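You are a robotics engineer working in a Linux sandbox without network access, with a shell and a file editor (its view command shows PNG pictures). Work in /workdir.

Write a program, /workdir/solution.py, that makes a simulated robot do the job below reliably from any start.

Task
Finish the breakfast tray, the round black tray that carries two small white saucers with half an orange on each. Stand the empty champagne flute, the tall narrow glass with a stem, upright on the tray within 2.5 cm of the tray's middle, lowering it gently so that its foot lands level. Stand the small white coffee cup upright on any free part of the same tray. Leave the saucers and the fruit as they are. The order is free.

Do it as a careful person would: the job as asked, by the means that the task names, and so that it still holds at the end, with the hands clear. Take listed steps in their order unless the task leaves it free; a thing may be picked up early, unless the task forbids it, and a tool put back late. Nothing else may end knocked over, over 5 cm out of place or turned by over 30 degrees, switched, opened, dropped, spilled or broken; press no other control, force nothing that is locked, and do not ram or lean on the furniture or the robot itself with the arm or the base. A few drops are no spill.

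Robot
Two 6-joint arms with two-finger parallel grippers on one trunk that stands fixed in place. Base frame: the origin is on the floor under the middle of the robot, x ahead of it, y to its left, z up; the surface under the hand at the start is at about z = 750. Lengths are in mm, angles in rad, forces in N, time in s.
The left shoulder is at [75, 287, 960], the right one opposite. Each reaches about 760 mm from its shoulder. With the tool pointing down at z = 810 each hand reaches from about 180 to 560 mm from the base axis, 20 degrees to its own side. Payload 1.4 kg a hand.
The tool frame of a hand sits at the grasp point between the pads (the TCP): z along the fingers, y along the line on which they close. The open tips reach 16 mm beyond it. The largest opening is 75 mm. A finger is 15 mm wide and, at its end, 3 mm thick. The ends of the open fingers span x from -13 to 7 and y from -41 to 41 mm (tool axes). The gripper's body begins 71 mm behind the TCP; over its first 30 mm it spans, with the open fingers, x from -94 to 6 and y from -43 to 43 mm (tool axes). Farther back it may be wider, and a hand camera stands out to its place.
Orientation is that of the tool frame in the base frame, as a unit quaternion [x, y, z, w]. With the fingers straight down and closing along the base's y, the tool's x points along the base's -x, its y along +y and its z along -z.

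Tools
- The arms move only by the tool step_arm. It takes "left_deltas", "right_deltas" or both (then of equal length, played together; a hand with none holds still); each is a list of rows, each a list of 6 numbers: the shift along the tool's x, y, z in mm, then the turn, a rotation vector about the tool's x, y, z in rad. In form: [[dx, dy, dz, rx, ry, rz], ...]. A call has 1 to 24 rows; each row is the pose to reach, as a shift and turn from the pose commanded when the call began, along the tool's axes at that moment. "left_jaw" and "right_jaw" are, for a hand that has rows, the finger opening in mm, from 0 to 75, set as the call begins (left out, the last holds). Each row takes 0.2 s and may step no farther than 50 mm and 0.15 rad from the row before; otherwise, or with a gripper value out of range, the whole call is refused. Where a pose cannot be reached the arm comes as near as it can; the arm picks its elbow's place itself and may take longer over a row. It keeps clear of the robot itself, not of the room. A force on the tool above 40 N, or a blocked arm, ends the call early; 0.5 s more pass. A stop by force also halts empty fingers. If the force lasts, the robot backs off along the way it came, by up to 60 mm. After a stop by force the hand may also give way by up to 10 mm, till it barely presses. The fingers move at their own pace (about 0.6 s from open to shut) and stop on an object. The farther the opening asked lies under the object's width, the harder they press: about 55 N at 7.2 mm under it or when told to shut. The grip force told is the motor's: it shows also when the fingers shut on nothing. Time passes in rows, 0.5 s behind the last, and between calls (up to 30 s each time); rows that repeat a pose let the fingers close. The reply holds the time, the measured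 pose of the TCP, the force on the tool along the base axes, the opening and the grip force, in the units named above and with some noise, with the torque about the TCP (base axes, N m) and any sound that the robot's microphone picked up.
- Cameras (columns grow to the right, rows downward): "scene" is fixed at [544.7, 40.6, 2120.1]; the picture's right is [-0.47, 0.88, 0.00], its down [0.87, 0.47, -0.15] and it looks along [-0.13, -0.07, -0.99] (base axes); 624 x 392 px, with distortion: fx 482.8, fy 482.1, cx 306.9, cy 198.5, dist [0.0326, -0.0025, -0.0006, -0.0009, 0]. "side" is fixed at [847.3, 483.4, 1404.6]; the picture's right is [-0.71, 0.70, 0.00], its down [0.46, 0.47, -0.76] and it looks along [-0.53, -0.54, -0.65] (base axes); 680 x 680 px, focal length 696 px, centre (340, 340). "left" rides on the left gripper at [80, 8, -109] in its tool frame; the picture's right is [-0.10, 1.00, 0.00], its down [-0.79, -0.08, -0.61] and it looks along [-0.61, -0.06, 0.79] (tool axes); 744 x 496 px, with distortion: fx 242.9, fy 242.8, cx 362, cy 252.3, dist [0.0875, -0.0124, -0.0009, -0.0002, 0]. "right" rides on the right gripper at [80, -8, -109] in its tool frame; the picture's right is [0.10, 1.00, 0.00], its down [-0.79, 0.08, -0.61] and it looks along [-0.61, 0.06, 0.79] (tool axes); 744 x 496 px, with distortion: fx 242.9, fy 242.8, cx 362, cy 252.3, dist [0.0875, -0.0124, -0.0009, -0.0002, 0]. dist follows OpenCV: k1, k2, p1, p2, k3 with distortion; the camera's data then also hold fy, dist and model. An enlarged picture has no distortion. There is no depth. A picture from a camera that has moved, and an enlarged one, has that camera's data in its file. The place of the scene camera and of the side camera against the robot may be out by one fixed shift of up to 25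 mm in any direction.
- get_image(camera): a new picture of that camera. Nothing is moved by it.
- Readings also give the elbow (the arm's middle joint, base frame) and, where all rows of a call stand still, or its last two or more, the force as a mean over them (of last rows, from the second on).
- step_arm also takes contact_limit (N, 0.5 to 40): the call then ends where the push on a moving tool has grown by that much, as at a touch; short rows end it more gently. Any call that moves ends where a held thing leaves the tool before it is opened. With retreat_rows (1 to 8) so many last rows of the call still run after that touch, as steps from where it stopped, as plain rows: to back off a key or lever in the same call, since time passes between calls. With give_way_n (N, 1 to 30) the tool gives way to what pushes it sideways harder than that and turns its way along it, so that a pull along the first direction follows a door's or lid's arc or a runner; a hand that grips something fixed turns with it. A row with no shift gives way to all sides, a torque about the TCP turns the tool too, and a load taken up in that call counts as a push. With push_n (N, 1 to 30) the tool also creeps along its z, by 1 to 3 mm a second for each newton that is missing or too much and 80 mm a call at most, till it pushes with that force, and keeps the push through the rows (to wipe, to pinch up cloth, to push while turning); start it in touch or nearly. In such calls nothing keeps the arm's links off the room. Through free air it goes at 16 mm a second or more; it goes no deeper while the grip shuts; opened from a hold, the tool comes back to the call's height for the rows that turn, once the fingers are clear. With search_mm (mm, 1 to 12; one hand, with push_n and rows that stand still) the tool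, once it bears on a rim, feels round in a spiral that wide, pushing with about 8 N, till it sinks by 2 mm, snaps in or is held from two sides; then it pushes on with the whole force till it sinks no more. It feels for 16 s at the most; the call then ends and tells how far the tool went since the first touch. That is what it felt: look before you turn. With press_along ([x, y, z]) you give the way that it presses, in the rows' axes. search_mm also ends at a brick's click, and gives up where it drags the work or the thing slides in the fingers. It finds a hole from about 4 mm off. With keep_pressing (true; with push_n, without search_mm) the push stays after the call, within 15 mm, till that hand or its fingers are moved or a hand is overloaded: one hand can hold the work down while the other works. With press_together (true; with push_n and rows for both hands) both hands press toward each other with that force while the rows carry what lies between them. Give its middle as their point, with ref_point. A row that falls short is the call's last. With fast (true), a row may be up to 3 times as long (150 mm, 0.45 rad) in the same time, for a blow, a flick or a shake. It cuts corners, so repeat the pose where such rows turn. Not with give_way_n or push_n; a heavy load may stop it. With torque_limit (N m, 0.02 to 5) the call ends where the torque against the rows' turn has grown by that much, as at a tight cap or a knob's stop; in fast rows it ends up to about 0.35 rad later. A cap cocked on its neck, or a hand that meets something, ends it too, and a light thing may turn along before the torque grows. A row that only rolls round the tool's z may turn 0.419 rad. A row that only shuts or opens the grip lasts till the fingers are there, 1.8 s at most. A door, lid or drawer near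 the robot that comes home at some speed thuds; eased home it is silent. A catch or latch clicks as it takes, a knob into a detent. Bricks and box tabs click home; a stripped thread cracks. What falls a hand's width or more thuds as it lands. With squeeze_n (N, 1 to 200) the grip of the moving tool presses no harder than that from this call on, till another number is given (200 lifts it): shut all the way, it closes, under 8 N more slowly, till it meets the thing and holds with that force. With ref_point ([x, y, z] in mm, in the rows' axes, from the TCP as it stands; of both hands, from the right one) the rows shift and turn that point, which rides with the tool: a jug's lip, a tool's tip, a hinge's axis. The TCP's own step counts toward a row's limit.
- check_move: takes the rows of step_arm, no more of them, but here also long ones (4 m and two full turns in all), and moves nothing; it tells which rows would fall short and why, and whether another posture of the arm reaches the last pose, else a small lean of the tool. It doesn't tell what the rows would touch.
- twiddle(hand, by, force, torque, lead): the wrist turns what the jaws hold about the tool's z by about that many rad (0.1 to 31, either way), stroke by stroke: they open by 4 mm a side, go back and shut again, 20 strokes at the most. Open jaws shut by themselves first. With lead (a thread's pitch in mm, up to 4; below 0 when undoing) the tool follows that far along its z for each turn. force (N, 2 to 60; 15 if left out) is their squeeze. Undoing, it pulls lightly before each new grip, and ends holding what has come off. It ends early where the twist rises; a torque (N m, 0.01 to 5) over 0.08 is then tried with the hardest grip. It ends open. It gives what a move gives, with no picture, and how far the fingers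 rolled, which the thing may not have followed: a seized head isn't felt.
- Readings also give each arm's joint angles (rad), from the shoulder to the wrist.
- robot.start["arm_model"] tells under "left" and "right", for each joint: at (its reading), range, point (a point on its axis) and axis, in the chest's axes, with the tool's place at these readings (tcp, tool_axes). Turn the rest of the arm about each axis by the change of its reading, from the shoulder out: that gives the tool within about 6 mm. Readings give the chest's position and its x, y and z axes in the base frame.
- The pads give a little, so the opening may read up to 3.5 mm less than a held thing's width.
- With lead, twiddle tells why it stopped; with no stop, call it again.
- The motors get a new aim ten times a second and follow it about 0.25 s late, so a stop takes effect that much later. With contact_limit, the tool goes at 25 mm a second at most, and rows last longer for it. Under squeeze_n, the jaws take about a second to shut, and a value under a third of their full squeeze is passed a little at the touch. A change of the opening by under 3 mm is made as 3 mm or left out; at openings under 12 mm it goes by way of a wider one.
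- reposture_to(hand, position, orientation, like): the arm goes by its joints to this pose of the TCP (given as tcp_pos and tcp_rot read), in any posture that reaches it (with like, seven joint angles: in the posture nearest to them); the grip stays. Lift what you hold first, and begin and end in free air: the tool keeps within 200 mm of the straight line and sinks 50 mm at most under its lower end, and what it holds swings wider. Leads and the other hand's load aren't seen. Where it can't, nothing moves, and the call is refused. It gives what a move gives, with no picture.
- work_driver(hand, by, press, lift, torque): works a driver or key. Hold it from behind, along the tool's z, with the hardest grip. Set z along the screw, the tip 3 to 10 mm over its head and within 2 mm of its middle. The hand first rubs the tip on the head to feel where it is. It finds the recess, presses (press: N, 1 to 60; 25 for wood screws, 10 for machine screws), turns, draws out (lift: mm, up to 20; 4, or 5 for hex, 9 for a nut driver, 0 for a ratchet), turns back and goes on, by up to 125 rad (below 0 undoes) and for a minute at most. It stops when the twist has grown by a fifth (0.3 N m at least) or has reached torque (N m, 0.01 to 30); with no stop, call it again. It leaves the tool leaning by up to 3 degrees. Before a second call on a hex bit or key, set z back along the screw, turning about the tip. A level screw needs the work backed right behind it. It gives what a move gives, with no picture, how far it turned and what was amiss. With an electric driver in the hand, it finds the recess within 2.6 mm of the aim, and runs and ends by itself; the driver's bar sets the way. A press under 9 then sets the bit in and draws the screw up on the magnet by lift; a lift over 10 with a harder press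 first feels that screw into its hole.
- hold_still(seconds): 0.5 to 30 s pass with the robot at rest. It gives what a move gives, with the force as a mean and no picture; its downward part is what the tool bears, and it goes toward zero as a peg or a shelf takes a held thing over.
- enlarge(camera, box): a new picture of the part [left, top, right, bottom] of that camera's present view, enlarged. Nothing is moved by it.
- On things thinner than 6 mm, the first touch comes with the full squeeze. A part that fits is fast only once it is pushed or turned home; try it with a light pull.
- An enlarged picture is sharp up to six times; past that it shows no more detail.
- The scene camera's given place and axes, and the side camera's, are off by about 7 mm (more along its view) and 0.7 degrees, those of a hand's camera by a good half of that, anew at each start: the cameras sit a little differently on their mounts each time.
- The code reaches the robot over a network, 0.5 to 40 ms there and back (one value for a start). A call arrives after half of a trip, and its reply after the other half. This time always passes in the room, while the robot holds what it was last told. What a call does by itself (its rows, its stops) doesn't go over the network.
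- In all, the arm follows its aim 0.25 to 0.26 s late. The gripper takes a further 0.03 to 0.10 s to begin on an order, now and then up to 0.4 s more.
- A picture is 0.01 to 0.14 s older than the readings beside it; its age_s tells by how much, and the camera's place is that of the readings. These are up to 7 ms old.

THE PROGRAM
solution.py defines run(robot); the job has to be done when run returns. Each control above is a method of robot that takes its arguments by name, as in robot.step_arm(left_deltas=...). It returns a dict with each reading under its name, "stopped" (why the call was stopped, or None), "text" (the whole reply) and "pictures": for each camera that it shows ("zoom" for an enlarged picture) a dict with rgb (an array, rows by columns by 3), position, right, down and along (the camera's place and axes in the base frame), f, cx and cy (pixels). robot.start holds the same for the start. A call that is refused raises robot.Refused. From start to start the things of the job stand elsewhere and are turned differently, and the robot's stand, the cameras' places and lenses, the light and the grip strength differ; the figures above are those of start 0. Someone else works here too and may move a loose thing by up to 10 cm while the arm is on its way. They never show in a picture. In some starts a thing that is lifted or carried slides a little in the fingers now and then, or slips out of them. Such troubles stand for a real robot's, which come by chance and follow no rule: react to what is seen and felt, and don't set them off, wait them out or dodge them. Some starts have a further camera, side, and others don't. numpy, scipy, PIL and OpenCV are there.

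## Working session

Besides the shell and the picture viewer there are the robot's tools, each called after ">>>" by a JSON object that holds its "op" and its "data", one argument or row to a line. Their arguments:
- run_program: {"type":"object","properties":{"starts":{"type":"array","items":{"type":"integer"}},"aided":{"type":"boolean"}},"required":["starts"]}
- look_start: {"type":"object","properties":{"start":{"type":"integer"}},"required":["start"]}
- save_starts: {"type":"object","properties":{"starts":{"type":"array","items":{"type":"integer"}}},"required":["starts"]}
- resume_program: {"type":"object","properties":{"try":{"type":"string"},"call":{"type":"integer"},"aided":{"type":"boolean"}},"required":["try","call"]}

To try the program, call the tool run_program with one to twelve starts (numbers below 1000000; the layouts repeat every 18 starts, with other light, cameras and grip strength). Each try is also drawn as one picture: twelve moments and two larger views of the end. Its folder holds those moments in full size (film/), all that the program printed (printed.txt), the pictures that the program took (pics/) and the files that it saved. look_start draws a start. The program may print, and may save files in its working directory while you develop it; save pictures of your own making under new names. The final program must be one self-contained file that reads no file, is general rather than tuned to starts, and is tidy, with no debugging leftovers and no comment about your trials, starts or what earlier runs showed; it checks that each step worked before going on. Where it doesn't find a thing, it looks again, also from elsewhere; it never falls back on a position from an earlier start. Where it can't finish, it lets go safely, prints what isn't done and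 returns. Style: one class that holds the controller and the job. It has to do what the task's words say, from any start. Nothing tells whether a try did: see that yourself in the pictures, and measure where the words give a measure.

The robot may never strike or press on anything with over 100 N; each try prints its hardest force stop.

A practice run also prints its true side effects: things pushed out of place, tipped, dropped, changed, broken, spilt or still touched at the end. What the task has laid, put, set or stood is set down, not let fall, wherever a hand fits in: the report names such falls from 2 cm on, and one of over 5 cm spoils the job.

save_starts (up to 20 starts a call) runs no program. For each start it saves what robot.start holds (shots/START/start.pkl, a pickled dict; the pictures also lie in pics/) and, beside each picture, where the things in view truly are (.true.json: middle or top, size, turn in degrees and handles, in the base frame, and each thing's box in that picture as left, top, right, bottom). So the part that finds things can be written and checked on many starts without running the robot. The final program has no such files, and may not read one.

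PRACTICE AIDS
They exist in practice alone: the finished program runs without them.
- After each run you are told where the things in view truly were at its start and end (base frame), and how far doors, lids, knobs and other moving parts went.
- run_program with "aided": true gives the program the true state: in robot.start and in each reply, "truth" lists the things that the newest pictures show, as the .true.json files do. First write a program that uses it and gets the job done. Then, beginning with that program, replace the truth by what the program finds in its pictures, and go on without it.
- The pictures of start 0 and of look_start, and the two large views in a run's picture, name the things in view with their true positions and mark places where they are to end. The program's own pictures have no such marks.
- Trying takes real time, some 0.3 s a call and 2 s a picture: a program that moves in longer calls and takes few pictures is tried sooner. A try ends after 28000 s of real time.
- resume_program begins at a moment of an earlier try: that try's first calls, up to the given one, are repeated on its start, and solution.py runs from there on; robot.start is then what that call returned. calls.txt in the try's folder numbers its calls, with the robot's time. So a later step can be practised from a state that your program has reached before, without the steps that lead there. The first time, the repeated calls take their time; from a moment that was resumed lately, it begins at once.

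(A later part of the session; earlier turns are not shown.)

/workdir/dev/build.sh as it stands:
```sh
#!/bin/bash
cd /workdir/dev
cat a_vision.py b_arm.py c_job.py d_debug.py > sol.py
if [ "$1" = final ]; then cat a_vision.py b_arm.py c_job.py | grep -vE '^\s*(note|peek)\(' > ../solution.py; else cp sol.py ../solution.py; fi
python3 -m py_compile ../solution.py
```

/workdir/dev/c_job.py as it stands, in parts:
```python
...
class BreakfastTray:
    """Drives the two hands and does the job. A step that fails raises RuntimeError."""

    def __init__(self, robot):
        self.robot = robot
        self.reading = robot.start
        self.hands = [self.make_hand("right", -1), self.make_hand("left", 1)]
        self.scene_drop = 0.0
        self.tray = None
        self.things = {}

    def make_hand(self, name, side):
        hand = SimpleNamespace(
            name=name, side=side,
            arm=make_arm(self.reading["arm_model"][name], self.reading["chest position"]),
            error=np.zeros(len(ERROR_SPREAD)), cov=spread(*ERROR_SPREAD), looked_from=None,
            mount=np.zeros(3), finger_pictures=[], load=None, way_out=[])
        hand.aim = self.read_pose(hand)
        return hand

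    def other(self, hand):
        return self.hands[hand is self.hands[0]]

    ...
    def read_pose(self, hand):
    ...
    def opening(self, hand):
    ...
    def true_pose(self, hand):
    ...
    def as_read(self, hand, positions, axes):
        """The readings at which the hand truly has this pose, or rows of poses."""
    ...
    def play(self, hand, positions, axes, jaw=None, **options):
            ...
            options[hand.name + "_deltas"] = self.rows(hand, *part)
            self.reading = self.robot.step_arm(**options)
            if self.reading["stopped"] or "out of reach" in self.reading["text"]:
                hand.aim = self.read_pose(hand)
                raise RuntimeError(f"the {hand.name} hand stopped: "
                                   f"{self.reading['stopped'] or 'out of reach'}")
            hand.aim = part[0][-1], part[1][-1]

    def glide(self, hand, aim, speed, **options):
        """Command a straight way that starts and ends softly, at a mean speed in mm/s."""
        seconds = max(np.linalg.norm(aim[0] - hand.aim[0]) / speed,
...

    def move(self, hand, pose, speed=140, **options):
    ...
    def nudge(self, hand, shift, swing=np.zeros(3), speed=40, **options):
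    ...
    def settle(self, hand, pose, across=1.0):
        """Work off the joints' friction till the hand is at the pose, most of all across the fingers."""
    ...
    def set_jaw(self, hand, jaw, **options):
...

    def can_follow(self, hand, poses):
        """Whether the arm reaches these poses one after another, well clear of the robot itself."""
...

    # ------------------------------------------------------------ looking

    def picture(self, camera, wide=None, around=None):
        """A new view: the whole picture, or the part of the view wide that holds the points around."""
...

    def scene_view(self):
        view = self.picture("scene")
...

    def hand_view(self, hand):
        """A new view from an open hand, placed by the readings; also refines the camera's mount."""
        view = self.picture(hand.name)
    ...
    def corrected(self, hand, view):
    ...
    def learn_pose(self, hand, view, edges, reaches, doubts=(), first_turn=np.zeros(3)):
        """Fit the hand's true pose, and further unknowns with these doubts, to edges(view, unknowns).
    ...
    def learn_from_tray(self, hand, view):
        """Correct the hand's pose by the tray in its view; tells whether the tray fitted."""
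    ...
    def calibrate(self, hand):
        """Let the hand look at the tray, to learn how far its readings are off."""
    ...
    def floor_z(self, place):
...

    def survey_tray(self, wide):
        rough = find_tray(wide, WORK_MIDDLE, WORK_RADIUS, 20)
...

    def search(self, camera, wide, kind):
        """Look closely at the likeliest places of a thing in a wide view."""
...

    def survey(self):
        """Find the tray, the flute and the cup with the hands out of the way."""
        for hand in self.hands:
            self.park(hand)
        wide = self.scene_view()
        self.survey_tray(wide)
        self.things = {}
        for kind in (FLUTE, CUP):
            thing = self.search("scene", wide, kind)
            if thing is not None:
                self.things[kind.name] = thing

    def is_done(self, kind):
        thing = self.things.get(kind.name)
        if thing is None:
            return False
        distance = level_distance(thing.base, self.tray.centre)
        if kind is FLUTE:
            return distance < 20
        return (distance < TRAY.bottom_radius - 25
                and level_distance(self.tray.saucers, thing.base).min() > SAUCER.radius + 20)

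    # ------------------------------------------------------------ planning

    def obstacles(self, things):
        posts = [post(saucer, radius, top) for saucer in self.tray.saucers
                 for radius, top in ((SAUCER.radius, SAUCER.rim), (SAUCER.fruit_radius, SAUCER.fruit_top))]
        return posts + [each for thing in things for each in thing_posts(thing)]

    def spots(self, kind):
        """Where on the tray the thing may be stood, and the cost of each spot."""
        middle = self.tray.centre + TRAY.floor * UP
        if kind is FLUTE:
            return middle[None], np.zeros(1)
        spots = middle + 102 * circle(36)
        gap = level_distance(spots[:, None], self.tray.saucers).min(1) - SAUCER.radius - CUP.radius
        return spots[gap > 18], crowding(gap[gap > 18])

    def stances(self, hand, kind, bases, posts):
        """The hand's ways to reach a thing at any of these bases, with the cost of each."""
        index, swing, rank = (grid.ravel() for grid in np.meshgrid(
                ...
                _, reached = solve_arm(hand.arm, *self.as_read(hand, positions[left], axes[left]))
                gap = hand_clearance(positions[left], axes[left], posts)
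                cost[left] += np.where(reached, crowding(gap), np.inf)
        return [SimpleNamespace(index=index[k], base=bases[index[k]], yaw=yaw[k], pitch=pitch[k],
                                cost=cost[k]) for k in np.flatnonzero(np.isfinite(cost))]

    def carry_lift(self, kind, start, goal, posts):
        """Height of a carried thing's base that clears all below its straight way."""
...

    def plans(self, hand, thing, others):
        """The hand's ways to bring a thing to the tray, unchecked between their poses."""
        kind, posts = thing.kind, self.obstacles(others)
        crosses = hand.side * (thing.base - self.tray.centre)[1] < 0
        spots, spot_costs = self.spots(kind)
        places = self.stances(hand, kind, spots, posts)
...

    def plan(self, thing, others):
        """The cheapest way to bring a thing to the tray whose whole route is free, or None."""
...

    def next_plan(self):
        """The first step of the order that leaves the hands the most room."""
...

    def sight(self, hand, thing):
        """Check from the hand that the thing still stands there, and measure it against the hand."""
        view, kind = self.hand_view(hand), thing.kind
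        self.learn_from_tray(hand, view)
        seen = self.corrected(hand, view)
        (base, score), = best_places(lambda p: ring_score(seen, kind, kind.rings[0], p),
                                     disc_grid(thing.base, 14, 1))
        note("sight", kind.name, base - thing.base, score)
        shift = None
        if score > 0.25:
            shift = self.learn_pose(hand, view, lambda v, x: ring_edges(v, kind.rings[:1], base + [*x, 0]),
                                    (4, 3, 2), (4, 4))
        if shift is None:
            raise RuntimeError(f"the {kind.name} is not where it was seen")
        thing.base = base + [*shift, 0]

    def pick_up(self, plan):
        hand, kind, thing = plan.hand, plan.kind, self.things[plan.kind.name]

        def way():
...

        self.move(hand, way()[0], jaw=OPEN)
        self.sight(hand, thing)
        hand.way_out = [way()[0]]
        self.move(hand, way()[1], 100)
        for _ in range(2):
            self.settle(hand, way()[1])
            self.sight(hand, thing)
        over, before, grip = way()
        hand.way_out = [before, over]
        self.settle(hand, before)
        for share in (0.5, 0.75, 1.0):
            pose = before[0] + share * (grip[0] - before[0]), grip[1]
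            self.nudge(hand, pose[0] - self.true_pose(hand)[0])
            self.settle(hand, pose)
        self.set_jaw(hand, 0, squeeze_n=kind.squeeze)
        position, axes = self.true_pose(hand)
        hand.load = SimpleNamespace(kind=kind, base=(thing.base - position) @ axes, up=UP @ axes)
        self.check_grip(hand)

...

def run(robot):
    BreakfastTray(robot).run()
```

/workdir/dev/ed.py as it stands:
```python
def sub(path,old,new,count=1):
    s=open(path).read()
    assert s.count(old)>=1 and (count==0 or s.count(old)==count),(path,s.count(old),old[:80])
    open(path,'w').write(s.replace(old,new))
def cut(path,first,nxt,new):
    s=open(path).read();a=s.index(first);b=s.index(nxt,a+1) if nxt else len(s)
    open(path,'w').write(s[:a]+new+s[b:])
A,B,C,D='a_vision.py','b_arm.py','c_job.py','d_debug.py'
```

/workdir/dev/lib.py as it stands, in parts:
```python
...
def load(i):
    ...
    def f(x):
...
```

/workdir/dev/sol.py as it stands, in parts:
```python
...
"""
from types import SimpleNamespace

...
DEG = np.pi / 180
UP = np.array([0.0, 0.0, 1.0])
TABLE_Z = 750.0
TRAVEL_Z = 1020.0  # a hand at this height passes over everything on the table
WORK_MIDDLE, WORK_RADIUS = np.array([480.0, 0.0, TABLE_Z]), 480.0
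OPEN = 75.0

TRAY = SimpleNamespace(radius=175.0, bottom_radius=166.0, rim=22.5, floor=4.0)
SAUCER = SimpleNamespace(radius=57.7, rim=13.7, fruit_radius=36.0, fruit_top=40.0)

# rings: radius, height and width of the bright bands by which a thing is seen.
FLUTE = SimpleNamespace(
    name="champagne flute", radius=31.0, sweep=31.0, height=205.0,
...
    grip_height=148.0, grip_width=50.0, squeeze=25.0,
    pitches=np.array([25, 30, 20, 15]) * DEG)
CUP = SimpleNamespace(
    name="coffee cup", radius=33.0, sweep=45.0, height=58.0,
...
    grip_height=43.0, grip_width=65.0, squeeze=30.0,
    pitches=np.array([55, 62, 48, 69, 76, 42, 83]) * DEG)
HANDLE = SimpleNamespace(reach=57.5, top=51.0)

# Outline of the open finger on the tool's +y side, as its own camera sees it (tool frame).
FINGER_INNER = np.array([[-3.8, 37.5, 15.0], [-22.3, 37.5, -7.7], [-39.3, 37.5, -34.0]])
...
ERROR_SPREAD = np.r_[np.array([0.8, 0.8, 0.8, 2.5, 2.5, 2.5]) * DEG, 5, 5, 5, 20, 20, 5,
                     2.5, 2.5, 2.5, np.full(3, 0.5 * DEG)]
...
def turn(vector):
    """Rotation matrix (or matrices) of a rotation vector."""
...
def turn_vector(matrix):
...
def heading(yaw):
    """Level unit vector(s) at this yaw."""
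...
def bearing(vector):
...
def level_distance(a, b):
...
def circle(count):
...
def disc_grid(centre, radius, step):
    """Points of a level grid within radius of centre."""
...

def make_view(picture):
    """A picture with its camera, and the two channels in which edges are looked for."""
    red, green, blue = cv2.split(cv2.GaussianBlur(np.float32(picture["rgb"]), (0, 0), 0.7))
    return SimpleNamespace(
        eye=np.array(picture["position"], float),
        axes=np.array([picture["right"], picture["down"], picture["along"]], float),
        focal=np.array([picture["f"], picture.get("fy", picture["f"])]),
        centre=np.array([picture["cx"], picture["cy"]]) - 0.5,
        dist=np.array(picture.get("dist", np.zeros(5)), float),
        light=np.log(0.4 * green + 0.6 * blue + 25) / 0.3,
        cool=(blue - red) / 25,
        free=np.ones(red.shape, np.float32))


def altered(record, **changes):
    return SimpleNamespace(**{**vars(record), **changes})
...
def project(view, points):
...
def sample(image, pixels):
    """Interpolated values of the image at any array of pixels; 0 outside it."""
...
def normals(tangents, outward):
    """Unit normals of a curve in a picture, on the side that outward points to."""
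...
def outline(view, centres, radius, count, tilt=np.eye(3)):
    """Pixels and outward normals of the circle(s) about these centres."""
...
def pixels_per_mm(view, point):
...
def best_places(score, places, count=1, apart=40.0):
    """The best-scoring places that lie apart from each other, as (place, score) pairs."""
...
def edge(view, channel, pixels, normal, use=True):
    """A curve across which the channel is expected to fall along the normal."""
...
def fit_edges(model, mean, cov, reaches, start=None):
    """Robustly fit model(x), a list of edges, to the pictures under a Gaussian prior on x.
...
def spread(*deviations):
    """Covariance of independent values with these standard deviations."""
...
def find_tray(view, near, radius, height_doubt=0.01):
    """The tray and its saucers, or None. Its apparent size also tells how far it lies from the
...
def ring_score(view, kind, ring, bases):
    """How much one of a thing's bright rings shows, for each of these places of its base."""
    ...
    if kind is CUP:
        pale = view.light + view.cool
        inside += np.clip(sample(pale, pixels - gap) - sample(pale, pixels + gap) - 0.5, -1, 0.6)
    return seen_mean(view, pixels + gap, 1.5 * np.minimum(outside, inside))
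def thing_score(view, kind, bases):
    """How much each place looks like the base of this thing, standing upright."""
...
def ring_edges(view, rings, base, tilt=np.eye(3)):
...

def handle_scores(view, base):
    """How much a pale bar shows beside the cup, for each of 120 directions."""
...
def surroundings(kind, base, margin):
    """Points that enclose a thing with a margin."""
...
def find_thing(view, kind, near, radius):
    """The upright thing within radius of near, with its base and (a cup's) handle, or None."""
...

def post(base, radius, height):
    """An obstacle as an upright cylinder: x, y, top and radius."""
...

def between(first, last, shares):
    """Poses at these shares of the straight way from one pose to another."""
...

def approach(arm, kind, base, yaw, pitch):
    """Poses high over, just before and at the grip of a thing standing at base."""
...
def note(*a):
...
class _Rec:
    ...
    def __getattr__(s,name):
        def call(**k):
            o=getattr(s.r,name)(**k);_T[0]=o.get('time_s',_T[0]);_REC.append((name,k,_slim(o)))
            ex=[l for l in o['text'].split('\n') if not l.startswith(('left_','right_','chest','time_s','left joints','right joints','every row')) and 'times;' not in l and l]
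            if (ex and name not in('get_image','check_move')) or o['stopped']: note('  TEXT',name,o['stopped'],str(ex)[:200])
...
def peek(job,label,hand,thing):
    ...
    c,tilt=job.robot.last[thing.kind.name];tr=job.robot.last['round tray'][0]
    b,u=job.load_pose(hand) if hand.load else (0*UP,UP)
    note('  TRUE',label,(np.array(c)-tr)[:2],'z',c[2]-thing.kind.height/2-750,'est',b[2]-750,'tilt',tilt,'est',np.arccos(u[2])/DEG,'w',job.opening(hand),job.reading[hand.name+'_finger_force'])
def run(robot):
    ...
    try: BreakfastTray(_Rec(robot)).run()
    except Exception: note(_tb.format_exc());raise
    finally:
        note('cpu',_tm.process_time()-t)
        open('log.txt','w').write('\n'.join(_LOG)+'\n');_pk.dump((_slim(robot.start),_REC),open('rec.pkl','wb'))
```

View /workdir/pics/m0.png

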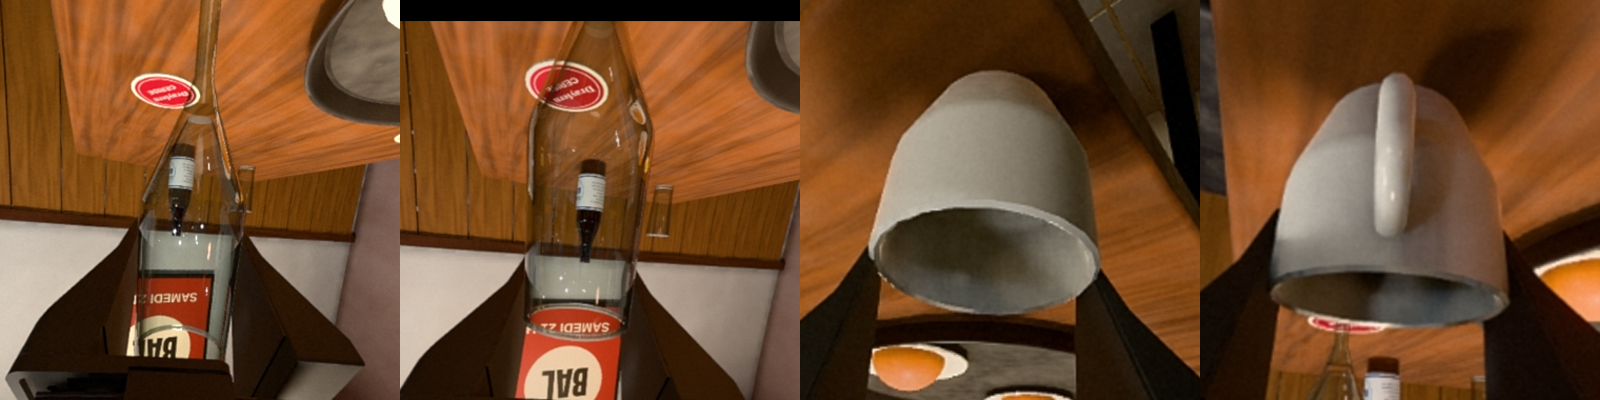

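```bash
cd /workdir/dev; cp c_job.py c_job_v1.py; cat > /tmp/e.py <<'E'
from ed import *
cut(A,"# rings: radius","HANDLE =",'''# rings: radius, height and width of the bright bands by which a thing is seen.
# slide_limit: how far it may slide down in the fingers before it needs a new grip.
FLUTE = SimpleNamespace(
    name="champagne flute", radius=31.0, height=205.0,
    rings=((29.8, 1.5, 2.3), (23.8, 203.7, 2.3)), likeness=0.35,
    grip_height=148.0, grip_width=50.0, squeeze=25.0, slide_limit=22.0,
    pitches=np.array([25, 30, 20, 15]) * DEG)
CUP = SimpleNamespace(
    name="coffee cup", radius=33.0, height=58.0,
    rings=((31.8, 58.0, 3.0),), likeness=0.65,
    grip_height=40.0, grip_width=65.0, squeeze=30.0, slide_limit=12.0,
    pitches=np.array([55, 62, 48, 69, 76, 42, 83]) * DEG)
CUP_PROFILE = ((20.0, 0.0), (32.5, 27.0), (33.0, 58.0))  # radius, height
''')
sub(A,"def handle_scores(",'''def cup_edges(view, base, tilt):
    """The outline of a cup seen from close by, and the near side of its mouth."""
    rings = [outline(view, base + height * tilt[:, 2], radius, 48, tilt) for radius, height in CUP_PROFILE]
    hull = cv2.convexHull(np.float32(np.vstack([pixels for pixels, _ in rings])), returnPoints=False)
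    hull = np.vstack([pixels for pixels, _ in rings])[hull.ravel()]
    middle = project(view, base + CUP.height / 2 * tilt[:, 2])
    sides = normals(np.roll(hull, -1, 0) - hull, hull - middle)
    rays = circle(60)[:, :2]
    nearness = rays @ sides.T / ((hull - middle) * sides).sum(1)
    pixels, normal = rings[-1]
    near = circle(48) @ tilt.T @ (view.eye - base) > 0.5 * np.linalg.norm((view.eye - base) @ tilt[:, :2])
    return [edge(view, "pale", middle + rays / nearness.max(1, keepdims=True), sides[nearness.argmax(1)]),
            edge(view, "light", pixels - normal, -normal, use=near)]


def handle_scores(''')
cut(A,"def make_view(","def altered(",'''def make_view(picture):
    """A picture with its camera, and the channels in which edges are looked for."""
    red, green, blue = cv2.split(cv2.GaussianBlur(np.float32(picture["rgb"]), (0, 0), 0.7))
    light, cool = np.log(0.4 * green + 0.6 * blue + 25) / 0.3, (blue - red) / 25
    return SimpleNamespace(
        eye=np.array(picture["position"], float),
        axes=np.array([picture["right"], picture["down"], picture["along"]], float),
        focal=np.array([picture["f"], picture.get("fy", picture["f"])]),
        centre=np.array([picture["cx"], picture["cy"]]) - 0.5,
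        dist=np.array(picture.get("dist", np.zeros(5)), float),
        light=light, cool=cool, pale=light + cool, free=np.ones(red.shape, np.float32))


''')
sub(A,"pale = view.light + view.cool\n        inside += np.clip(sample(pale, pixels - gap) - sample(pale, pixels + gap) - 0.5, -1, 0.6)","inside += np.clip(sample(view.pale, pixels - gap) - sample(view.pale, pixels + gap) - 0.5, -1, 0.6)")
sub(A,"    pale = view.light + view.cool\n    left, middle, right = (sample(pale,","    left, middle, right = (sample(view.pale,")

cut(B,"def post(","def between(",'''def post(base, radius, height, ring=0.0):
    """An upright obstacle: all that lies within radius of a point, or of a ring around it."""
    return SimpleNamespace(base=base, radius=radius, top=base[2] + height, ring=ring)


def thing_posts(thing):
    posts = [post(thing.base, thing.kind.grip_width / 2, thing.kind.height),
             post(thing.base, thing.kind.radius, 8)]
    if thing.kind is CUP:
        posts.append(post(thing.base + (HANDLE.reach - 10) * heading(thing.handle), 10, HANDLE.top))
    return posts


def side_gaps(points, posts):
    """For each obstacle, how far the points lie beside it."""
    return np.array([np.abs(level_distance(points, p.base) - p.ring) - p.radius for p in posts])


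def hand_gaps(positions, axes, posts):
    """For each obstacle, its least distance from the open hand in each of these poses."""
    points = positions[:, None] + np.vstack(gripper_parts(OPEN)) @ axes.transpose(0, 2, 1)
    return np.array([np.hypot(np.maximum(side_gaps(points, [p])[0], 0),
                              np.maximum(points[..., 2] - p.top, 0)).min(-1) for p in posts])


''')
cut(B,"def approach(",None,'''def pose_over(arm, position, yaw, pitch):
    """A pose at travel height over this one, drawn back along the fingers where that is too far."""
    too_far = np.maximum(level_distance(position, arm.shoulder) - 500, 0)[..., None]
    return (at_height(position - too_far * heading(yaw), TRAVEL_Z),
            tool_axes(yaw, np.clip(pitch, 55 * DEG, 70 * DEG)))


def approach(arm, kind, base, yaw, pitch):
    """Poses high over, just before and at the grip of a thing standing at base."""
    axes = tool_axes(yaw, pitch)
    grip = base + kind.grip_height * UP + 0 * heading(yaw)
    before = grip - (90 * heading(yaw) if kind is FLUTE else 70 * axes[..., 2])
    return [pose_over(arm, before, yaw, pitch), (before, axes), (grip, axes)]


def departure(arm, position, axes):
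    """Poses that take an open hand up and back from what stands between its fingers."""
    yaw, pitch = bearing(axes[:, 1]) - np.pi / 2, np.arcsin(-axes[2, 2])
    clear = position + 45 * UP - 45 * np.cos(pitch) * heading(yaw)
    return [(clear, axes), pose_over(arm, clear, yaw, pitch)]


def crowding(gap):
    """Cost of passing a thing at this distance."""
    return np.where(gap < 6, np.inf, (np.maximum(45 - gap, 0) / 15) ** 2)


def carry_ways(kind, start, goal, posts):
    """Ways with one bend for the base of a carried thing, the best first, as (stops, cost).

    A good way is short and low, and leads over little but flat ground.
    """
    middle = (start + goal) / 2
    bends = disc_grid(middle, 200, 20)
    ways = np.concatenate([np.linspace(start, bends, 41, axis=1),
                           np.linspace(bends, goal, 41, axis=1)[:, 1:]], 1)
    steps = level_distance(ways[:, 1:], ways[:, :-1])
    gaps = side_gaps(ways, posts) - kind.radius
    rough = (gaps < 15).any(0)
    tall = np.maximum([[p.top - TABLE_Z - TRAY.rim] for p in posts], 0)
    climb = (tall * (gaps.min(2) < 10)).max(0)
    cost = ((steps * (1 + 2 * rough[:, 1:])).sum(1) / 200 + climb / 4
            + ((tall > 0) * np.clip(25 - gaps.min(2), 0, 15) ** 2).sum(0) / 200)
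    for k in np.argsort(cost):
        flips = np.flatnonzero(rough[k, 1:] != rough[k, :-1])
        marks = np.unique([0, 40, 80, *(flips + rough[k, flips])])
        stops = [start]
        for first, last in zip(marks, marks[1:]):
            stride = 110 if rough[k, first + 1] else 60
            count = int(level_distance(ways[k, first], ways[k, last]) // stride) + 1
            stops += list(np.linspace(ways[k, first], ways[k, last], count + 1)[1:])
        yield at_height(np.array(stops), TABLE_Z + TRAY.rim + climb[k] + 15), cost[k]
''')

cut(C,"    def __init__","    def other(",'''    def __init__(self, robot):
        self.robot = robot
        self.reading = robot.start
        self.hands = [self.make_hand("right", -1), self.make_hand("left", 1)]
        self.camera_drop = {name: 0.0 for name in ("scene", "side") if name in robot.start["pictures"]}
        self.tray = None
        self.things = {}
        self.flute_lowered = False

    def make_hand(self, name, side):
        hand = SimpleNamespace(
            name=name, side=side,
            arm=make_arm(self.reading["arm_model"][name], self.reading["chest position"]),
            error=np.zeros(len(ERROR_SPREAD)), cov=spread(*ERROR_SPREAD), looked_from=None,
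            mount=np.zeros(3), finger_pictures=[], load=None)
        hand.aim = self.read_pose(hand)
        return hand

''')
cut(C,"            self.reading = self.robot.step_arm(**options)","    def glide(",'''            self.reading = self.robot.step_arm(**options)
            hand.aim = part[0][-1], part[1][-1]
            stopped = self.reading["stopped"]
            if stopped or "out of reach" in self.reading["text"]:
                hand.aim = self.read_pose(hand)
                if stopped or np.linalg.norm(hand.aim[0] - part[0][-1]) > 15:
                    raise RuntimeError(stopped or f"the {hand.name} hand falls short")

''')
cut(C,"    def can_follow(","    # ------------------------------------------------------------ looking",'''    def can_follow(self, hand, poses, margin=0):
        """Whether the arm reaches these poses in turn, also when margin nearer to the robot's body."""
        positions, axes = self.as_read(hand, *map(np.array, zip(*poses)))
        rows = self.rows(hand, positions - [margin, 0, margin], axes)
        try:
            return "short" not in self.robot.check_move(**{hand.name + "_deltas": rows})["text"]
        except self.robot.Refused:
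            return False

    def high_pose(self, hand, yaw, reach=330):
        """A pose above all the things, from which the hand's camera looks ahead and down."""
        return at_height(hand.arm.shoulder + reach * heading(yaw), TRAVEL_Z), tool_axes(yaw, 70 * DEG)

    def rise(self, hand):
        position, axes = self.true_pose(hand)
        clear, over = departure(hand.arm, position, axes)
        if position[2] < TRAVEL_Z - 50:
            self.nudge(hand, clear[0] - position)
        if position[2] < TRAVEL_Z - 12:
            self.move(hand, over, 100)

    def park(self, hand, yaw=40 * DEG):
        """Take the hand up and out to its own side, out of the fixed camera's way."""
        pose = self.high_pose(hand, hand.side * yaw)
        if np.linalg.norm(pose[0] - self.true_pose(hand)[0]) > 20:
            self.rise(hand)
            self.move(hand, pose)

''')
cut(C,"    def scene_view(","    def hand_view(",'''    def fixed_view(self, camera):
        view = self.picture(camera)
        return altered(view, eye=view.eye - self.camera_drop[camera] * UP)

''')
sub(C,'"""A new view from an open hand, placed by the readings; also refines the camera\'s mount."""','"""A new view from a hand, placed by its readings. Open fingers show the camera\'s mount."""')
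cut(C,"    def survey_tray(","    def search(",'''    def lookouts(self):
        """Views of the table, each taken only when the one before was not enough."""
        for yaw in (40 * DEG, 70 * DEG):
            for hand in self.hands:
                self.park(hand, yaw)
            for camera in self.camera_drop:
                yield camera, self.fixed_view(camera)
        for hand in self.hands:
            if self.tray is not None:
                self.calibrate(hand)
            for yaw, reach in ((-30, 280), (0, 260), (-10, 420)):
                self.move(hand, self.high_pose(hand, hand.side * yaw * DEG, reach))
                view = self.hand_view(hand)
                if self.tray is not None:
                    self.learn_from_tray(hand, view)
                yield hand.name, self.corrected(hand, view)
            self.park(hand)

    def search_tray(self, camera, wide):
        """Look for the tray in a wide view. Its size there corrects a fixed camera's height."""
        tray = find_tray(wide, WORK_MIDDLE, WORK_RADIUS, 20)
        if tray is not None:
            view = self.picture(camera, wide, tray.centre + (TRAY.radius + 25) * circle(16))
            tray = find_tray(view, tray.centre, 25, 20)
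        if tray is not None and camera in self.camera_drop:
            note("tray", tray.centre, tray.rise, tray.saucers - tray.centre)
            self.camera_drop[camera] += tray.rise
            wide.eye = wide.eye - tray.rise * UP
        return tray

''')
cut(C,"    def survey(","    def spots(",'''    def survey(self):
        """Find the tray, the flute and the cup anew, and leave the hands out of the way."""
        self.tray, self.things = None, {}
        for camera, wide in self.lookouts():
            self.tray = self.tray or self.search_tray(camera, wide)
            for kind in (FLUTE, CUP):
                if self.tray is not None and kind.name not in self.things:
                    thing = self.search(camera, wide, kind)
                    if thing is not None:
                        self.things[kind.name] = thing
            if len(self.things) == 2:
                break
        if self.tray is None:
            raise RuntimeError("the tray is not found")
        for hand in self.hands:
            self.park(hand)

    def check_unmoved(self, carried):
        """Make sure that neither the tray nor the other thing shows in a new place."""
        wide = self.fixed_view("scene")
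        tray = find_tray(wide, self.tray.centre, 120)
        note("unmoved tray", tray and tray.centre - self.tray.centre)
        if tray is not None and level_distance(tray.centre, self.tray.centre) > 10:
            raise RuntimeError("the tray has moved")
        for thing in self.things.values():
            if thing.kind is carried:
                continue
            (place, _), = best_places(lambda p: thing_score(wide, thing.kind, p),
                                      disc_grid(thing.base, 130, 2.5))
            if level_distance(place, thing.base) > 15:
                view = self.picture("scene", wide, surroundings(thing.kind, place, 45))
                if find_thing(view, thing.kind, place, 8) is not None:
                    raise RuntimeError(f"the {thing.kind.name} has moved")

    def is_done(self, kind):
        thing = self.things.get(kind.name)
        if thing is None:
            return False
        distance = level_distance(thing.base, self.tray.centre)
        if kind is FLUTE:
            return distance < 18 and self.flute_lowered
        leaves_room = side_gaps(self.tray.centre, thing_posts(thing)).min() > FLUTE.radius + 10
        return (distance < TRAY.bottom_radius - 30 and (leaves_room or self.is_done(FLUTE))
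                and level_distance(self.tray.saucers, thing.base).min() > SAUCER.radius + 25)

    # ------------------------------------------------------------ planning

    def obstacles(self, things):
        posts = [post(self.tray.centre, 8, TRAY.rim, ring=TRAY.radius - 8)]
        for saucer in self.tray.saucers:
            posts += [post(saucer, SAUCER.radius, SAUCER.rim),
                      post(saucer, SAUCER.fruit_radius, SAUCER.fruit_top)]
        return posts + [each for thing in things for each in thing_posts(thing)]

''')
sub(C,'''                gap = hand_clearance(positions[left], axes[left], posts)
                cost[left] += np.where(reached, crowding(gap), np.inf)
''','''                gaps = hand_gaps(positions[left], axes[left], posts)
                cost[left] += np.where(reached, crowding(gaps).sum(0), np.inf)
''')
sub(C,"cost=cost[k]) for k in","cost=cost[k], room=None) for k in")
cut(C,"    def carry_lift(","    def plans(",'')
sub(C,"crosses = hand.side * (thing.base - self.tray.centre)[1] < 0\n","crosses = hand.side * (thing.base - self.tray.centre)[1] < -60\n        if crosses and kind is FLUTE:\n            return  # the other hand would have no room to watch\n")
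cut(C,"    def plan(self","    def next_plan(",'''    def has_room(self, plan, stance, margin):
        """Whether the robot's own body leaves this margin to the hand in a stance."""
        if stance.room is None:
            poses = approach(plan.hand.arm, plan.kind, stance.base, stance.yaw, stance.pitch)
            stance.room = 0
            for room in BODY_MARGINS[::-1]:
                if not self.can_follow(plan.hand, poses, room):
                    break
                stance.room = room
        return stance.room >= margin

    def with_route(self, plan):
        """The plan with the best free way to carry the thing, or None."""
        arm, kind, pick, place = plan.hand.arm, plan.kind, plan.pick, plan.place
        first, last = (approach(arm, kind, s.base, s.yaw, s.pitch) for s in (pick, place))
        for stops, cost in islice(carry_ways(kind, pick.base, place.base, plan.posts), 40):
            gone = np.cumsum(np.r_[0, level_distance(stops[1:], stops[:-1]) + 1])
            yaws = pick.yaw + (place.yaw - pick.yaw) * gone / gone[-1]
            route = [*first, *zip(stops + kind.grip_height * UP, tool_axes(yaws, pick.pitch)),
                     last[2], *departure(arm, *last[2])]
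            if (all(hand_gaps(*between(a, b, np.linspace(0, 1, 8)), plan.posts).min() > 6
                    for a, b in zip(route, route[1:])) and self.can_follow(plan.hand, route)
                    and self.can_follow(plan.hand, route[2:-2], -10)):
                return altered(plan, stops=stops, yaws=yaws, route=route, cost=plan.cost + cost)
        return None

    def plan(self, thing, others):
        """A cheap way to bring a thing to the tray whose whole route is free, or None."""
        plans = sorted((plan for hand in self.hands for plan in self.plans(hand, thing, others)),
                       key=lambda plan: plan.cost)
        for margin in BODY_MARGINS:
            roomy = (plan for plan in plans if self.has_room(plan, plan.pick, margin)
                     and self.has_room(plan, plan.place, margin))
            for plan in islice(roomy, 0, 40, 8):
                routed = self.with_route(plan)
                if routed is not None:
                    return routed
        return None

''')
cut(C,"    def sight(",None,'''    def sight(self, hand, thing):
        """Measure from the hand where the thing stands; gives how far that is from its last place."""
        view, kind = self.hand_view(hand), thing.kind
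        self.learn_from_tray(hand, view)
        seen = self.corrected(hand, view)
        (base, score), = best_places(lambda p: ring_score(seen, kind, kind.rings[0], p),
                                     disc_grid(thing.base, 14, 1))
        note("sight", kind.name, base - thing.base, score)
        shift = None
        if score > 0.25:
            shift = self.learn_pose(hand, view, lambda v, x: ring_edges(v, kind.rings[:1], base + [*x, 0]),
                                    (4, 3, 2), (4, 4))
        if shift is None:
            raise RuntimeError(f"the {kind.name} is not where it was seen")
        last, thing.base = thing.base, base + [*shift, 0]
        return level_distance(last, thing.base)

    def pick_up(self, plan):
        hand, kind, thing = plan.hand, plan.kind, self.things[plan.kind.name]

        def way():
            return approach(hand.arm, kind, thing.base, plan.pick.yaw, plan.pick.pitch)

        self.move(hand, way()[0], jaw=OPEN)
        self.sight(hand, thing)
        self.move(hand, way()[1], 100)
        self.sight(hand, thing)
        for _ in range(5):
            self.settle(hand, way()[1])
            self.nudge(hand, 0 * UP)
            if self.sight(hand, thing) < 2:
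                break
        else:
            raise RuntimeError(f"the {kind.name} does not stand still")
        self.check_unmoved(kind)
        _, before, grip = way()
        self.settle(hand, before)
        for share in (0.5, 0.75, 1.0):
            pose = before[0] + share * (grip[0] - before[0]), grip[1]
            self.nudge(hand, pose[0] - self.true_pose(hand)[0])
            self.settle(hand, pose)
            miss = (pose[0] - self.true_pose(hand)[0]) @ grip[1]
            note("miss", miss)
            if abs(miss[1]) > 4 or np.linalg.norm(miss) > 10:
                raise RuntimeError(f"the fingers do not get around the {kind.name}")
        self.set_jaw(hand, 0, squeeze_n=kind.squeeze)
        position, axes = self.true_pose(hand)
        hand.load = SimpleNamespace(
            kind=kind, slip=np.zeros(5), frame=axes.T @ turn(plan.pick.yaw * UP),
            held_at=(thing.base + kind.grip_height * UP - position) @ axes)
        self.check_grip(hand)

    def check_grip(self, hand):
        kind = hand.load.kind
        if abs(self.opening(hand) - kind.grip_width + 1) > 6:
            raise RuntimeError(f"the {kind.name} is not well held")

    # ------------------------------------------------------------ carrying

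    def load_poser(self, hand):
        """A function that gives the load's base and axes for a slip in the fingers.

        A slip is a shift ahead, across and up, and a roll and a pitch about the grip.
        """
        load, (position, axes) = hand.load, self.true_pose(hand)

        def pose(slip):
            frame = axes @ load.frame
            tilt = frame @ turn([*slip[3:], 0])
            return (position + axes @ load.held_at + frame @ slip[:3]
                    - load.kind.grip_height * tilt[:, 2], tilt)

        return pose

    def load_pose(self, hand):
        return self.load_poser(hand)(hand.load.slip)

    def level_pose(self, hand, base, yaw):
        """The hand's pose that holds its load upright, with the base here."""
        (position, axes), (load_base, load_axes) = self.true_pose(hand), self.load_pose(hand)
        swing = turn(yaw * UP) @ load_axes.T
        return base + swing @ (position - load_base), swing @ axes

    def post_watcher(self, plan):
        """Bring the other hand to look at the tray from across the carrier's way; gives its view."""
        watcher = self.other(plan.hand)
        for swing, distance in ((95, 195), (80, 195), (65, 195), (65, 250), (50, 170)):
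            yaw = bearing(self.tray.centre - plan.hand.arm.shoulder) - watcher.side * swing * DEG
            pose = at_height(self.tray.centre - distance * heading(yaw), TRAVEL_Z), tool_axes(yaw, 52 * DEG)
            if self.can_follow(watcher, [pose]):
                self.move(watcher, pose)
                self.nudge(watcher, 0 * UP)
                view = self.hand_view(watcher)
                if self.learn_from_tray(watcher, view) and self.can_follow(plan.hand, plan.route[:-2]):
                    return self.corrected(watcher, view)
        raise RuntimeError("the other hand cannot watch the tray")

    def fit_flute(self, hand, wide):
        """Fit the flute's slip to its foot, as the other hand sees it."""
        watcher, pose = self.other(hand), self.load_poser(hand)
        base, frame = pose(np.zeros(5))
        view = self.picture(watcher.name, wide, base + 60 * np.vstack([np.eye(3), -np.eye(3)]) - 15 * UP)
        mask_hand(view, *self.true_pose(watcher), self.opening(watcher))
        shifts = np.mgrid[-35:36, 0:1, -60:9].reshape(3, -1).T
        (place, score), = best_places(lambda p: ring_score(view, FLUTE, FLUTE.rings[0], p),
                                      base + shifts @ frame.T)
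        ahead, _, up = (place - base) @ frame
        note("foot", ahead, up, score)
        return fit_edges(lambda x: ring_edges(view, FLUTE.rings[:1], *pose(x)), np.zeros(5),
                         spread(3, 2, 15, 1 * DEG, 4 * DEG),
                         np.array([4, 3, 2, 2]) * max(1, 0.8 * pixels_per_mm(view, base)),
                         [0, 0, up, 0, -ahead / FLUTE.grip_height])

    def fit_cup(self, hand):
        """Fit the cup's slip to its outline, as the hand itself sees it."""
        view, pose = self.corrected(hand, self.hand_view(hand)), self.load_poser(hand)
        view.free[:] = 1
        fits = [fit_edges(lambda x: cup_edges(view, *pose(x)), np.zeros(5),
                          spread(4, 1.5, 15, 2 * DEG, 6 * DEG), (9, 6, 4, 3), [0, 0, -slide, 0, 0])
                for slide in (0, 8, 16, 24)]
        note("cupfits", [(round(f.x[2], 1).item(), round(f.support, 2).item()) for f in fits], keep(view, *pose(np.zeros(5))))
        return max(fits, key=lambda fit: fit.support)

    def check_load(self, plan):
        """Measure how the load sits in the fingers. Over flat ground, a poor hold is given up."""
        hand, kind = plan.hand, plan.kind
        fit = self.fit_flute(hand, plan.lookout) if kind is FLUTE else self.fit_cup(hand)
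        seen = fit.support > 0.35
        if seen:
            hand.load.slip = fit.x
        note("slip", fit.x[:3], fit.x[3:] / DEG, fit.support)
        peek(self, "carry", hand, plan.result)
        if side_gaps(self.load_pose(hand)[0], plan.posts).min() > kind.radius:
            self.check_grip(hand)
            if not seen or hand.load.slip[2] < -kind.slide_limit:
                raise RuntimeError(f"the {kind.name} has slid in the fingers")

    def hold_at(self, plan, base, yaw, speed):
        """Take the load to this place, and lift it again there if it has slid down."""
        hand = plan.hand
        for _ in range(4):
            (position, axes), pose = self.true_pose(hand), self.level_pose(hand, base, yaw)
            self.nudge(hand, pose[0] - position, turn_vector(pose[1] @ axes.T), speed)
            self.check_load(plan)
            if self.load_pose(hand)[0][2] > base[2] - 6:
                return
        raise RuntimeError(f"the {plan.kind.name} does not stay up")

    # ------------------------------------------------------------ setting down

    def lower(self, hand):
        """Lower the load slowly till the hand stops following: then the ground bears it."""
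        def height():
            base, _ = self.load_pose(hand)
            return base[2] - self.floor_z(base)

        self.nudge(hand, -UP * max(height() - 9, 5), speed=12)
        heights = [height()]
        while len(heights) < 4 or heights[-4] - heights[-1] > 2:
            if heights[-1] < -15:
                raise RuntimeError(f"the {hand.load.kind.name} does not come to rest")
            self.nudge(hand, -2.5 * UP, speed=6)
            heights.append(height())
            peek(self, "lowering", hand, hand.load)
        note("lower", np.array(heights), self.reading[hand.name + "_wrist_force"])

    def let_go(self, hand):
        hand.load = None
        for _ in range(3):
            if self.opening(hand) > OPEN - 3:
                return
            self.set_jaw(hand, OPEN)
        raise RuntimeError(f"the {hand.name} hand does not open")

    def bring(self, plan):
        hand, kind = plan.hand, plan.kind
        note("plan", hand.name, kind.name, plan.pick.pitch / DEG, plan.pick.yaw / DEG, plan.place.yaw / DEG, plan.pick.room, "z", plan.stops[0, 2] - 750, (plan.stops - self.tray.centre)[:, :2].round().astype(int).tolist())
        if kind is FLUTE:
            plan.lookout = self.post_watcher(plan)
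            self.flute_lowered = False
        self.pick_up(plan)
        plan.stops[0, :2] = self.things[kind.name].base[:2]
        self.hold_at(plan, plan.stops[0], plan.yaws[0], 40)
        for stop, yaw in zip(plan.stops[1:], plan.yaws[1:]):
            self.hold_at(plan, stop, yaw, 80)
        for height in (26, 18) if kind is FLUTE else (24,):
            self.settle(hand, self.level_pose(hand, plan.place.base + height * UP, plan.place.yaw), 2)
            self.check_load(plan)
        self.lower(hand)
        peek(self, "down", hand, plan.result)
        self.let_go(hand)
        self.flute_lowered |= kind is FLUTE
        self.park(self.other(hand))
        self.rise(hand)

    def free_hands(self):
        """After a setback: stand down what is held where it is, let go and withdraw."""
        for hand in self.hands:
            if hand.load is not None and self.opening(hand) > hand.load.kind.grip_width - 15:
                with suppress(RuntimeError):
                    base, axes = self.load_pose(hand)
                    base[2] = max(base[2], self.floor_z(base) + 4)
                    self.settle(hand, self.level_pose(hand, base, bearing(axes[:, 0])), 3)
                    self.lower(hand)
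                    peek(self, "trouble", hand, hand.load)
            self.let_go(hand)
        for hand in sorted(self.hands, key=lambda hand: -hand.aim[0][2]):
            self.park(hand)

    # ------------------------------------------------------------ the job

    def run(self):
        setbacks = 0
        for _ in range(12):
            try:
                self.free_hands()
                self.survey()
                if setbacks > 6 or (self.is_done(FLUTE) and self.is_done(CUP)):
                    break
                for hand in self.hands:
                    if hand.looked_from is None:
                        self.calibrate(hand)
                        self.park(hand)
                self.bring(self.next_plan())
            except (RuntimeError, self.robot.Refused) as trouble:
                print(f"Setback: {trouble}.")
                setbacks += 1
        for kind in (FLUTE, CUP):
            print(f"Done: the {kind.name} stands in its place on the tray." if self.is_done(kind)
                  else f"Not done: the {kind.name} does not stand in its place on the tray.")


def run(robot):
    BreakfastTray(robot).run()
''')
sub(A,"from types import","from contextlib import suppress\nfrom itertools import islice\nfrom types import")
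sub(A,"OPEN = 75.0\n","OPEN = 75.0\nBODY_MARGINS = (13, 3)  # room between a hand and the robot's body: wanted, and needed\n")
sub(D,"def run(robot):",'''_KEEP=[]
def keep(view,*a):
    _KEEP.append((len(_REC),{k:v for k,v in vars(view).items() if k not in('light','cool','pale','free')},cv2.imencode('.png',_RGB[0])[1],a));return ''
_RGB=[None]
def run(robot):''')
sub(D,"_REC.append((name,k,_slim(o)))","_REC.append((name,k,_slim(o)))\n            for p in o['pictures'].values():_RGB[0]=np.uint8(p['rgb'])")
sub(D,"open('rec.pkl','wb'))","open('rec.pkl','wb'));_pk.dump(_KEEP,open('keep.pkl','wb'))")
sub(D,"b,u=job.load_pose(hand) if hand.load else (0*UP,UP)","b,u=job.load_pose(hand);u=u[:,2]")
sub(D,"except Exception: note(_tb.format_exc());raise","except Exception as e: note(_tb.format_exc());print('CRASH',repr(e),_tb.extract_tb(e.__traceback__)[-1])")
E
PYTHONPATH=. python3 /tmp/e.py && ./build.sh; cat > t8.py <<'E'
from sol import *
import sol,time
from lib import load
for i in (0,1,2,9,11,12,14):
    s,th=load(i);T={t['name']:t for t in th};t0=time.time()
    j=BreakfastTray(SimpleNamespace(start=s,check_move=lambda **k:{'text':'ok'},Refused=KeyError))
    c=at_height(np.array(T['round tray']['centre']),750);j.tray=SimpleNamespace(centre=c,saucers=c+np.array([[0,105,0],[0,-105,0]]))
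    for k in(FLUTE,CUP):
        t=T[k.name];j.things[k.name]=SimpleNamespace(kind=k,base=at_height(np.array(t['centre'])-(k is CUP)*12.5*heading(t['yaw']*DEG),750),handle=t['yaw']*DEG)
    sol._LOG.clear();o=[i]
    for _ in range(2):
        p=j.next_plan();r=p.route;j.things[p.kind.name]=p.result
        gap=min(hand_gaps(*between(a,b,np.linspace(0,1,12)),p.posts).min() for a,b in zip(r,r[1:]))
        o+=['\n  ',p.hand.name,p.kind.name[-5:],round(p.pick.pitch/DEG),[round((x.yaw-bearing(x.base-p.hand.arm.shoulder))/DEG) for x in(p.pick,p.place)],'gap',round(gap),'z',p.stops[0,2]-750,(p.stops-c)[:,:2].round().astype(int).tolist()]
    print(*o,[l.split()[-1] for l in sol._LOG[:2]],round(time.time()-t0))
E
python3 t8.py
```

```text
0 
   right flute 25 [10, 0] gap 41 z 37.5 [[-59, -252], [-67, -215], [-84, -132], [-101, -49], [-110, -6], [-55, -3], [0, 0]] 
   right flute 25 [0, 0] gap 72 z 37.5 [[0, 0], [0, 0], [0, 0]] ['8.29', '10.29'] 10
1 
   right flute 25 [10, 0] gap 46 z 37.5 [[-36, -278], [-45, -249], [-54, -220], [-86, -119], [-118, -19], [-109, -18], [-65, -10], [-21, -3], [-12, -2], [0, 0]] 
   right flute 25 [0, 0] gap 71 z 37.5 [[0, 0], [0, 0], [0, 0]] ['10.11', '14.32'] 10
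2 
   right e cup 55 [-40, -10] gap 30 z 37.5 [[-180, -304], [-166, -262], [-152, -221], [-138, -180], [-117, -118], [-96, -56], [-81, -12], [-102, 0]] 
   right flute 25 [0, 0] gap 52 z 37.5 [[59, -254], [68, -211], [84, -130], [101, -50], [110, -7], [55, -4], [0, 0]] ['9.19', '9.06'] 5
9 
   right flute 25 [-20, 0] gap 77 z 55.0 [[-132, -285], [-109, -264], [-86, -242], [-75, -212], [-50, -141], [-25, -71], [0, 0]] 
   right flute 25 [0, 0] gap 47 z 37.5 [[0, 0], [0, 0], [0, 0]] ['14.30', '18.10'] 9
11 
   right e cup 55 [40, -10] gap 32 z 37.5 [[-228, -219], [-202, -179], [-176, -138], [-140, -84], [-105, -29], [-102, 0]] 
   right flute 25 [0, 0] gap 46 z 37.5 [[103, -264], [102, -232], [100, -201], [97, -129], [94, -56], [92, -12], [46, -6], [0, 0]] ['8.19', '7.56'] 5
12 
   right e cup 55 [-20, -10] gap 30 z 37.5 [[-118, -287], [-112, -242], [-107, -197], [-98, -130], [-90, -63], [-92, -52], [-102, 0]] 
   right flute 25 [0, 0] gap 52 z 37.5 [[20, -273], [68, -239], [115, -205], [162, -171], [210, -136], [189, -123], [142, -92], [94, -61], [47, -31], [0, 0]] ['9.68', '8.88'] 5
14 
   right flute 25 [0, 0] gap 41 z 37.5 [[-88, -275], [-90, -240], [-92, -206], [-97, -126], [-101, -46], [-104, 2], [-52, 1], [0, 0]] 
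   right flute 25 [0, 0] gap 80 z 37.5 [[0, 0], [0, 0], [0, 0]] ['9.41', '13.54'] 9
```

```bash
cd /workdir/dev; cat > /tmp/e.py <<'E'
from ed import *
sub(B,"(steps * (1 + 2 * rough[:, 1:])).sum(1) / 200","(steps * (1 + rough[:, 1:])).sum(1) / 150")
sub(B,"TABLE_Z + TRAY.rim + climb[k] + 15)","TABLE_Z + TRAY.rim + max(climb[k] + 10, 15))")
sub('t8.py',"j.things[p.kind.name]=p.result","j.things[p.kind.name]=p.result;j.flute_lowered=True")
E
PYTHONPATH=. python3 /tmp/e.py && ./build.sh
```

```text
(no output)
```

>>> {"op": "run_program", "data": {
  "starts": [4,16,18,20],
  "aided": true
}}

```text
start 4: the program ran to its end; ended at 225 s after 769 calls; force stops 0; side effects: none; picture: runs/010_start4/film.png
truly, at the start (base frame, mm): champagne flute middle [389.0, -207.0, 852.0], turned -18.0 degrees; round tray middle [480.0, 100.0, 762.0], turned 180.0 degrees; coffee cup middle [235.0, -26.0, 779.0], turned -75.0 degrees; orange half middle [480.0, 205.0, 774.0], turned 180.0 degrees; orange half middle [480.0, -5.0, 774.0], turned 180.0 degrees; saucer middle [480.0, 205.0, 756.0], turned 180.0 degrees; saucer middle [480.0, -5.0, 756.0], turned 180.0 degrees
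truly, at the end (base frame, mm): champagne flute middle [484.0, 104.0, 856.0], turned 34.0 degrees; round tray middle [480.0, 100.0, 762.0], turned 180.0 degrees; coffee cup middle [376.0, 98.0, 783.0], turned -133.0 degrees; orange half middle [480.0, 205.0, 774.0], turned 180.0 degrees
Setback: the champagne flute has slid in the fingers.
Done: the champagne flute stands in its place on the tray.
Done: the coffee cup stands in its place on the tray.

start 16: the program ran to its end; ended at 159 s after 211 calls; force stops 0; side effects: none; picture: runs/010_start16/film.png
truly, at the start (base frame, mm): champagne flute middle [506.0, -260.0, 852.0], turned 154.0 degrees; round tray middle [530.0, 50.0, 762.0], turned 180.0 degrees; coffee cup middle [303.0, -232.0, 779.0], turned 23.0 degrees; orange half middle [530.0, 155.0, 774.0], turned 180.0 degrees; saucer middle [530.0, 155.0, 756.0], turned 180.0 degrees; orange half middle [530.0, -55.0, 774.0], turned 180.0 degrees; saucer middle [530.0, -55.0, 756.0], turned 180.0 degrees
truly, at the end (base frame, mm): champagne flute middle [539.0, 55.0, 856.0], turned 179.0 degrees; round tray middle [530.0, 50.0, 762.0], turned 180.0 degrees; coffee cup middle [447.0, 24.0, 783.0], turned -21.0 degrees
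Done: the champagne flute stands in its place on the tray.
Done: the coffee cup stands in its place on the tray.

start 18: the program ran to its end; ended at 166 s after 195 calls; force stops 0; side effects: none; picture: runs/010_start18/film.png
truly, at the start (base frame, mm): champagne flute middle [421.0, -202.0, 852.0], turned -179.0 degrees; round tray middle [480.0, 50.0, 762.0], turned 180.0 degrees; coffee cup middle [282.0, -207.0, 779.0], turned -138.0 degrees; orange half middle [480.0, -55.0, 774.0], turned 180.0 degrees; orange half middle [480.0, 155.0, 774.0], turned 180.0 degrees; saucer middle [480.0, -55.0, 756.0], turned 180.0 degrees; saucer middle [480.0, 155.0, 756.0], turned 180.0 degrees
truly, at the end (base frame, mm): champagne flute middle [482.0, 56.0, 856.0], turned -172.0 degrees; round tray middle [480.0, 50.0, 762.0], turned 180.0 degrees; coffee cup middle [377.0, 33.0, 783.0], turned -142.0 degrees
Setback: the coffee cup is not where it was seen.
Done: the champagne flute stands in its place on the tray.
Done: the coffee cup stands in its place on the tray.

start 20: the program ran to its end; ended at 259 s after 298 calls; force stops 0; side effects: none; picture: runs/010_start20/film.png
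truly, at the start (base frame, mm): champagne flute middle [589.0, -154.0, 852.0], turned 140.0 degrees; round tray middle [530.0, 100.0, 762.0], turned 180.0 degrees; coffee cup middle [339.0, -198.0, 779.0], turned 153.0 degrees; orange half middle [530.0, -5.0, 774.0], turned 180.0 degrees; saucer middle [530.0, -5.0, 756.0], turned 180.0 degrees; orange half middle [530.0, 205.0, 774.0], turned 180.0 degrees; saucer middle [530.0, 205.0, 756.0], turned 180.0 degrees
truly, at the end (base frame, mm): champagne flute middle [534.0, 106.0, 856.0], turned 162.0 degrees; round tray middle [530.0, 100.0, 762.0], turned 180.0 degrees; coffee cup middle [430.0, 93.0, 783.0], turned -142.0 degrees
Setback: the coffee cup is not where it was seen.
Setback: the coffee cup has slid in the fingers.
Setback: the champagne flute has slid in the fingers.
Done: the champagne flute stands in its place on the tray.
Done: the coffee cup stands in its place on the tray.
```

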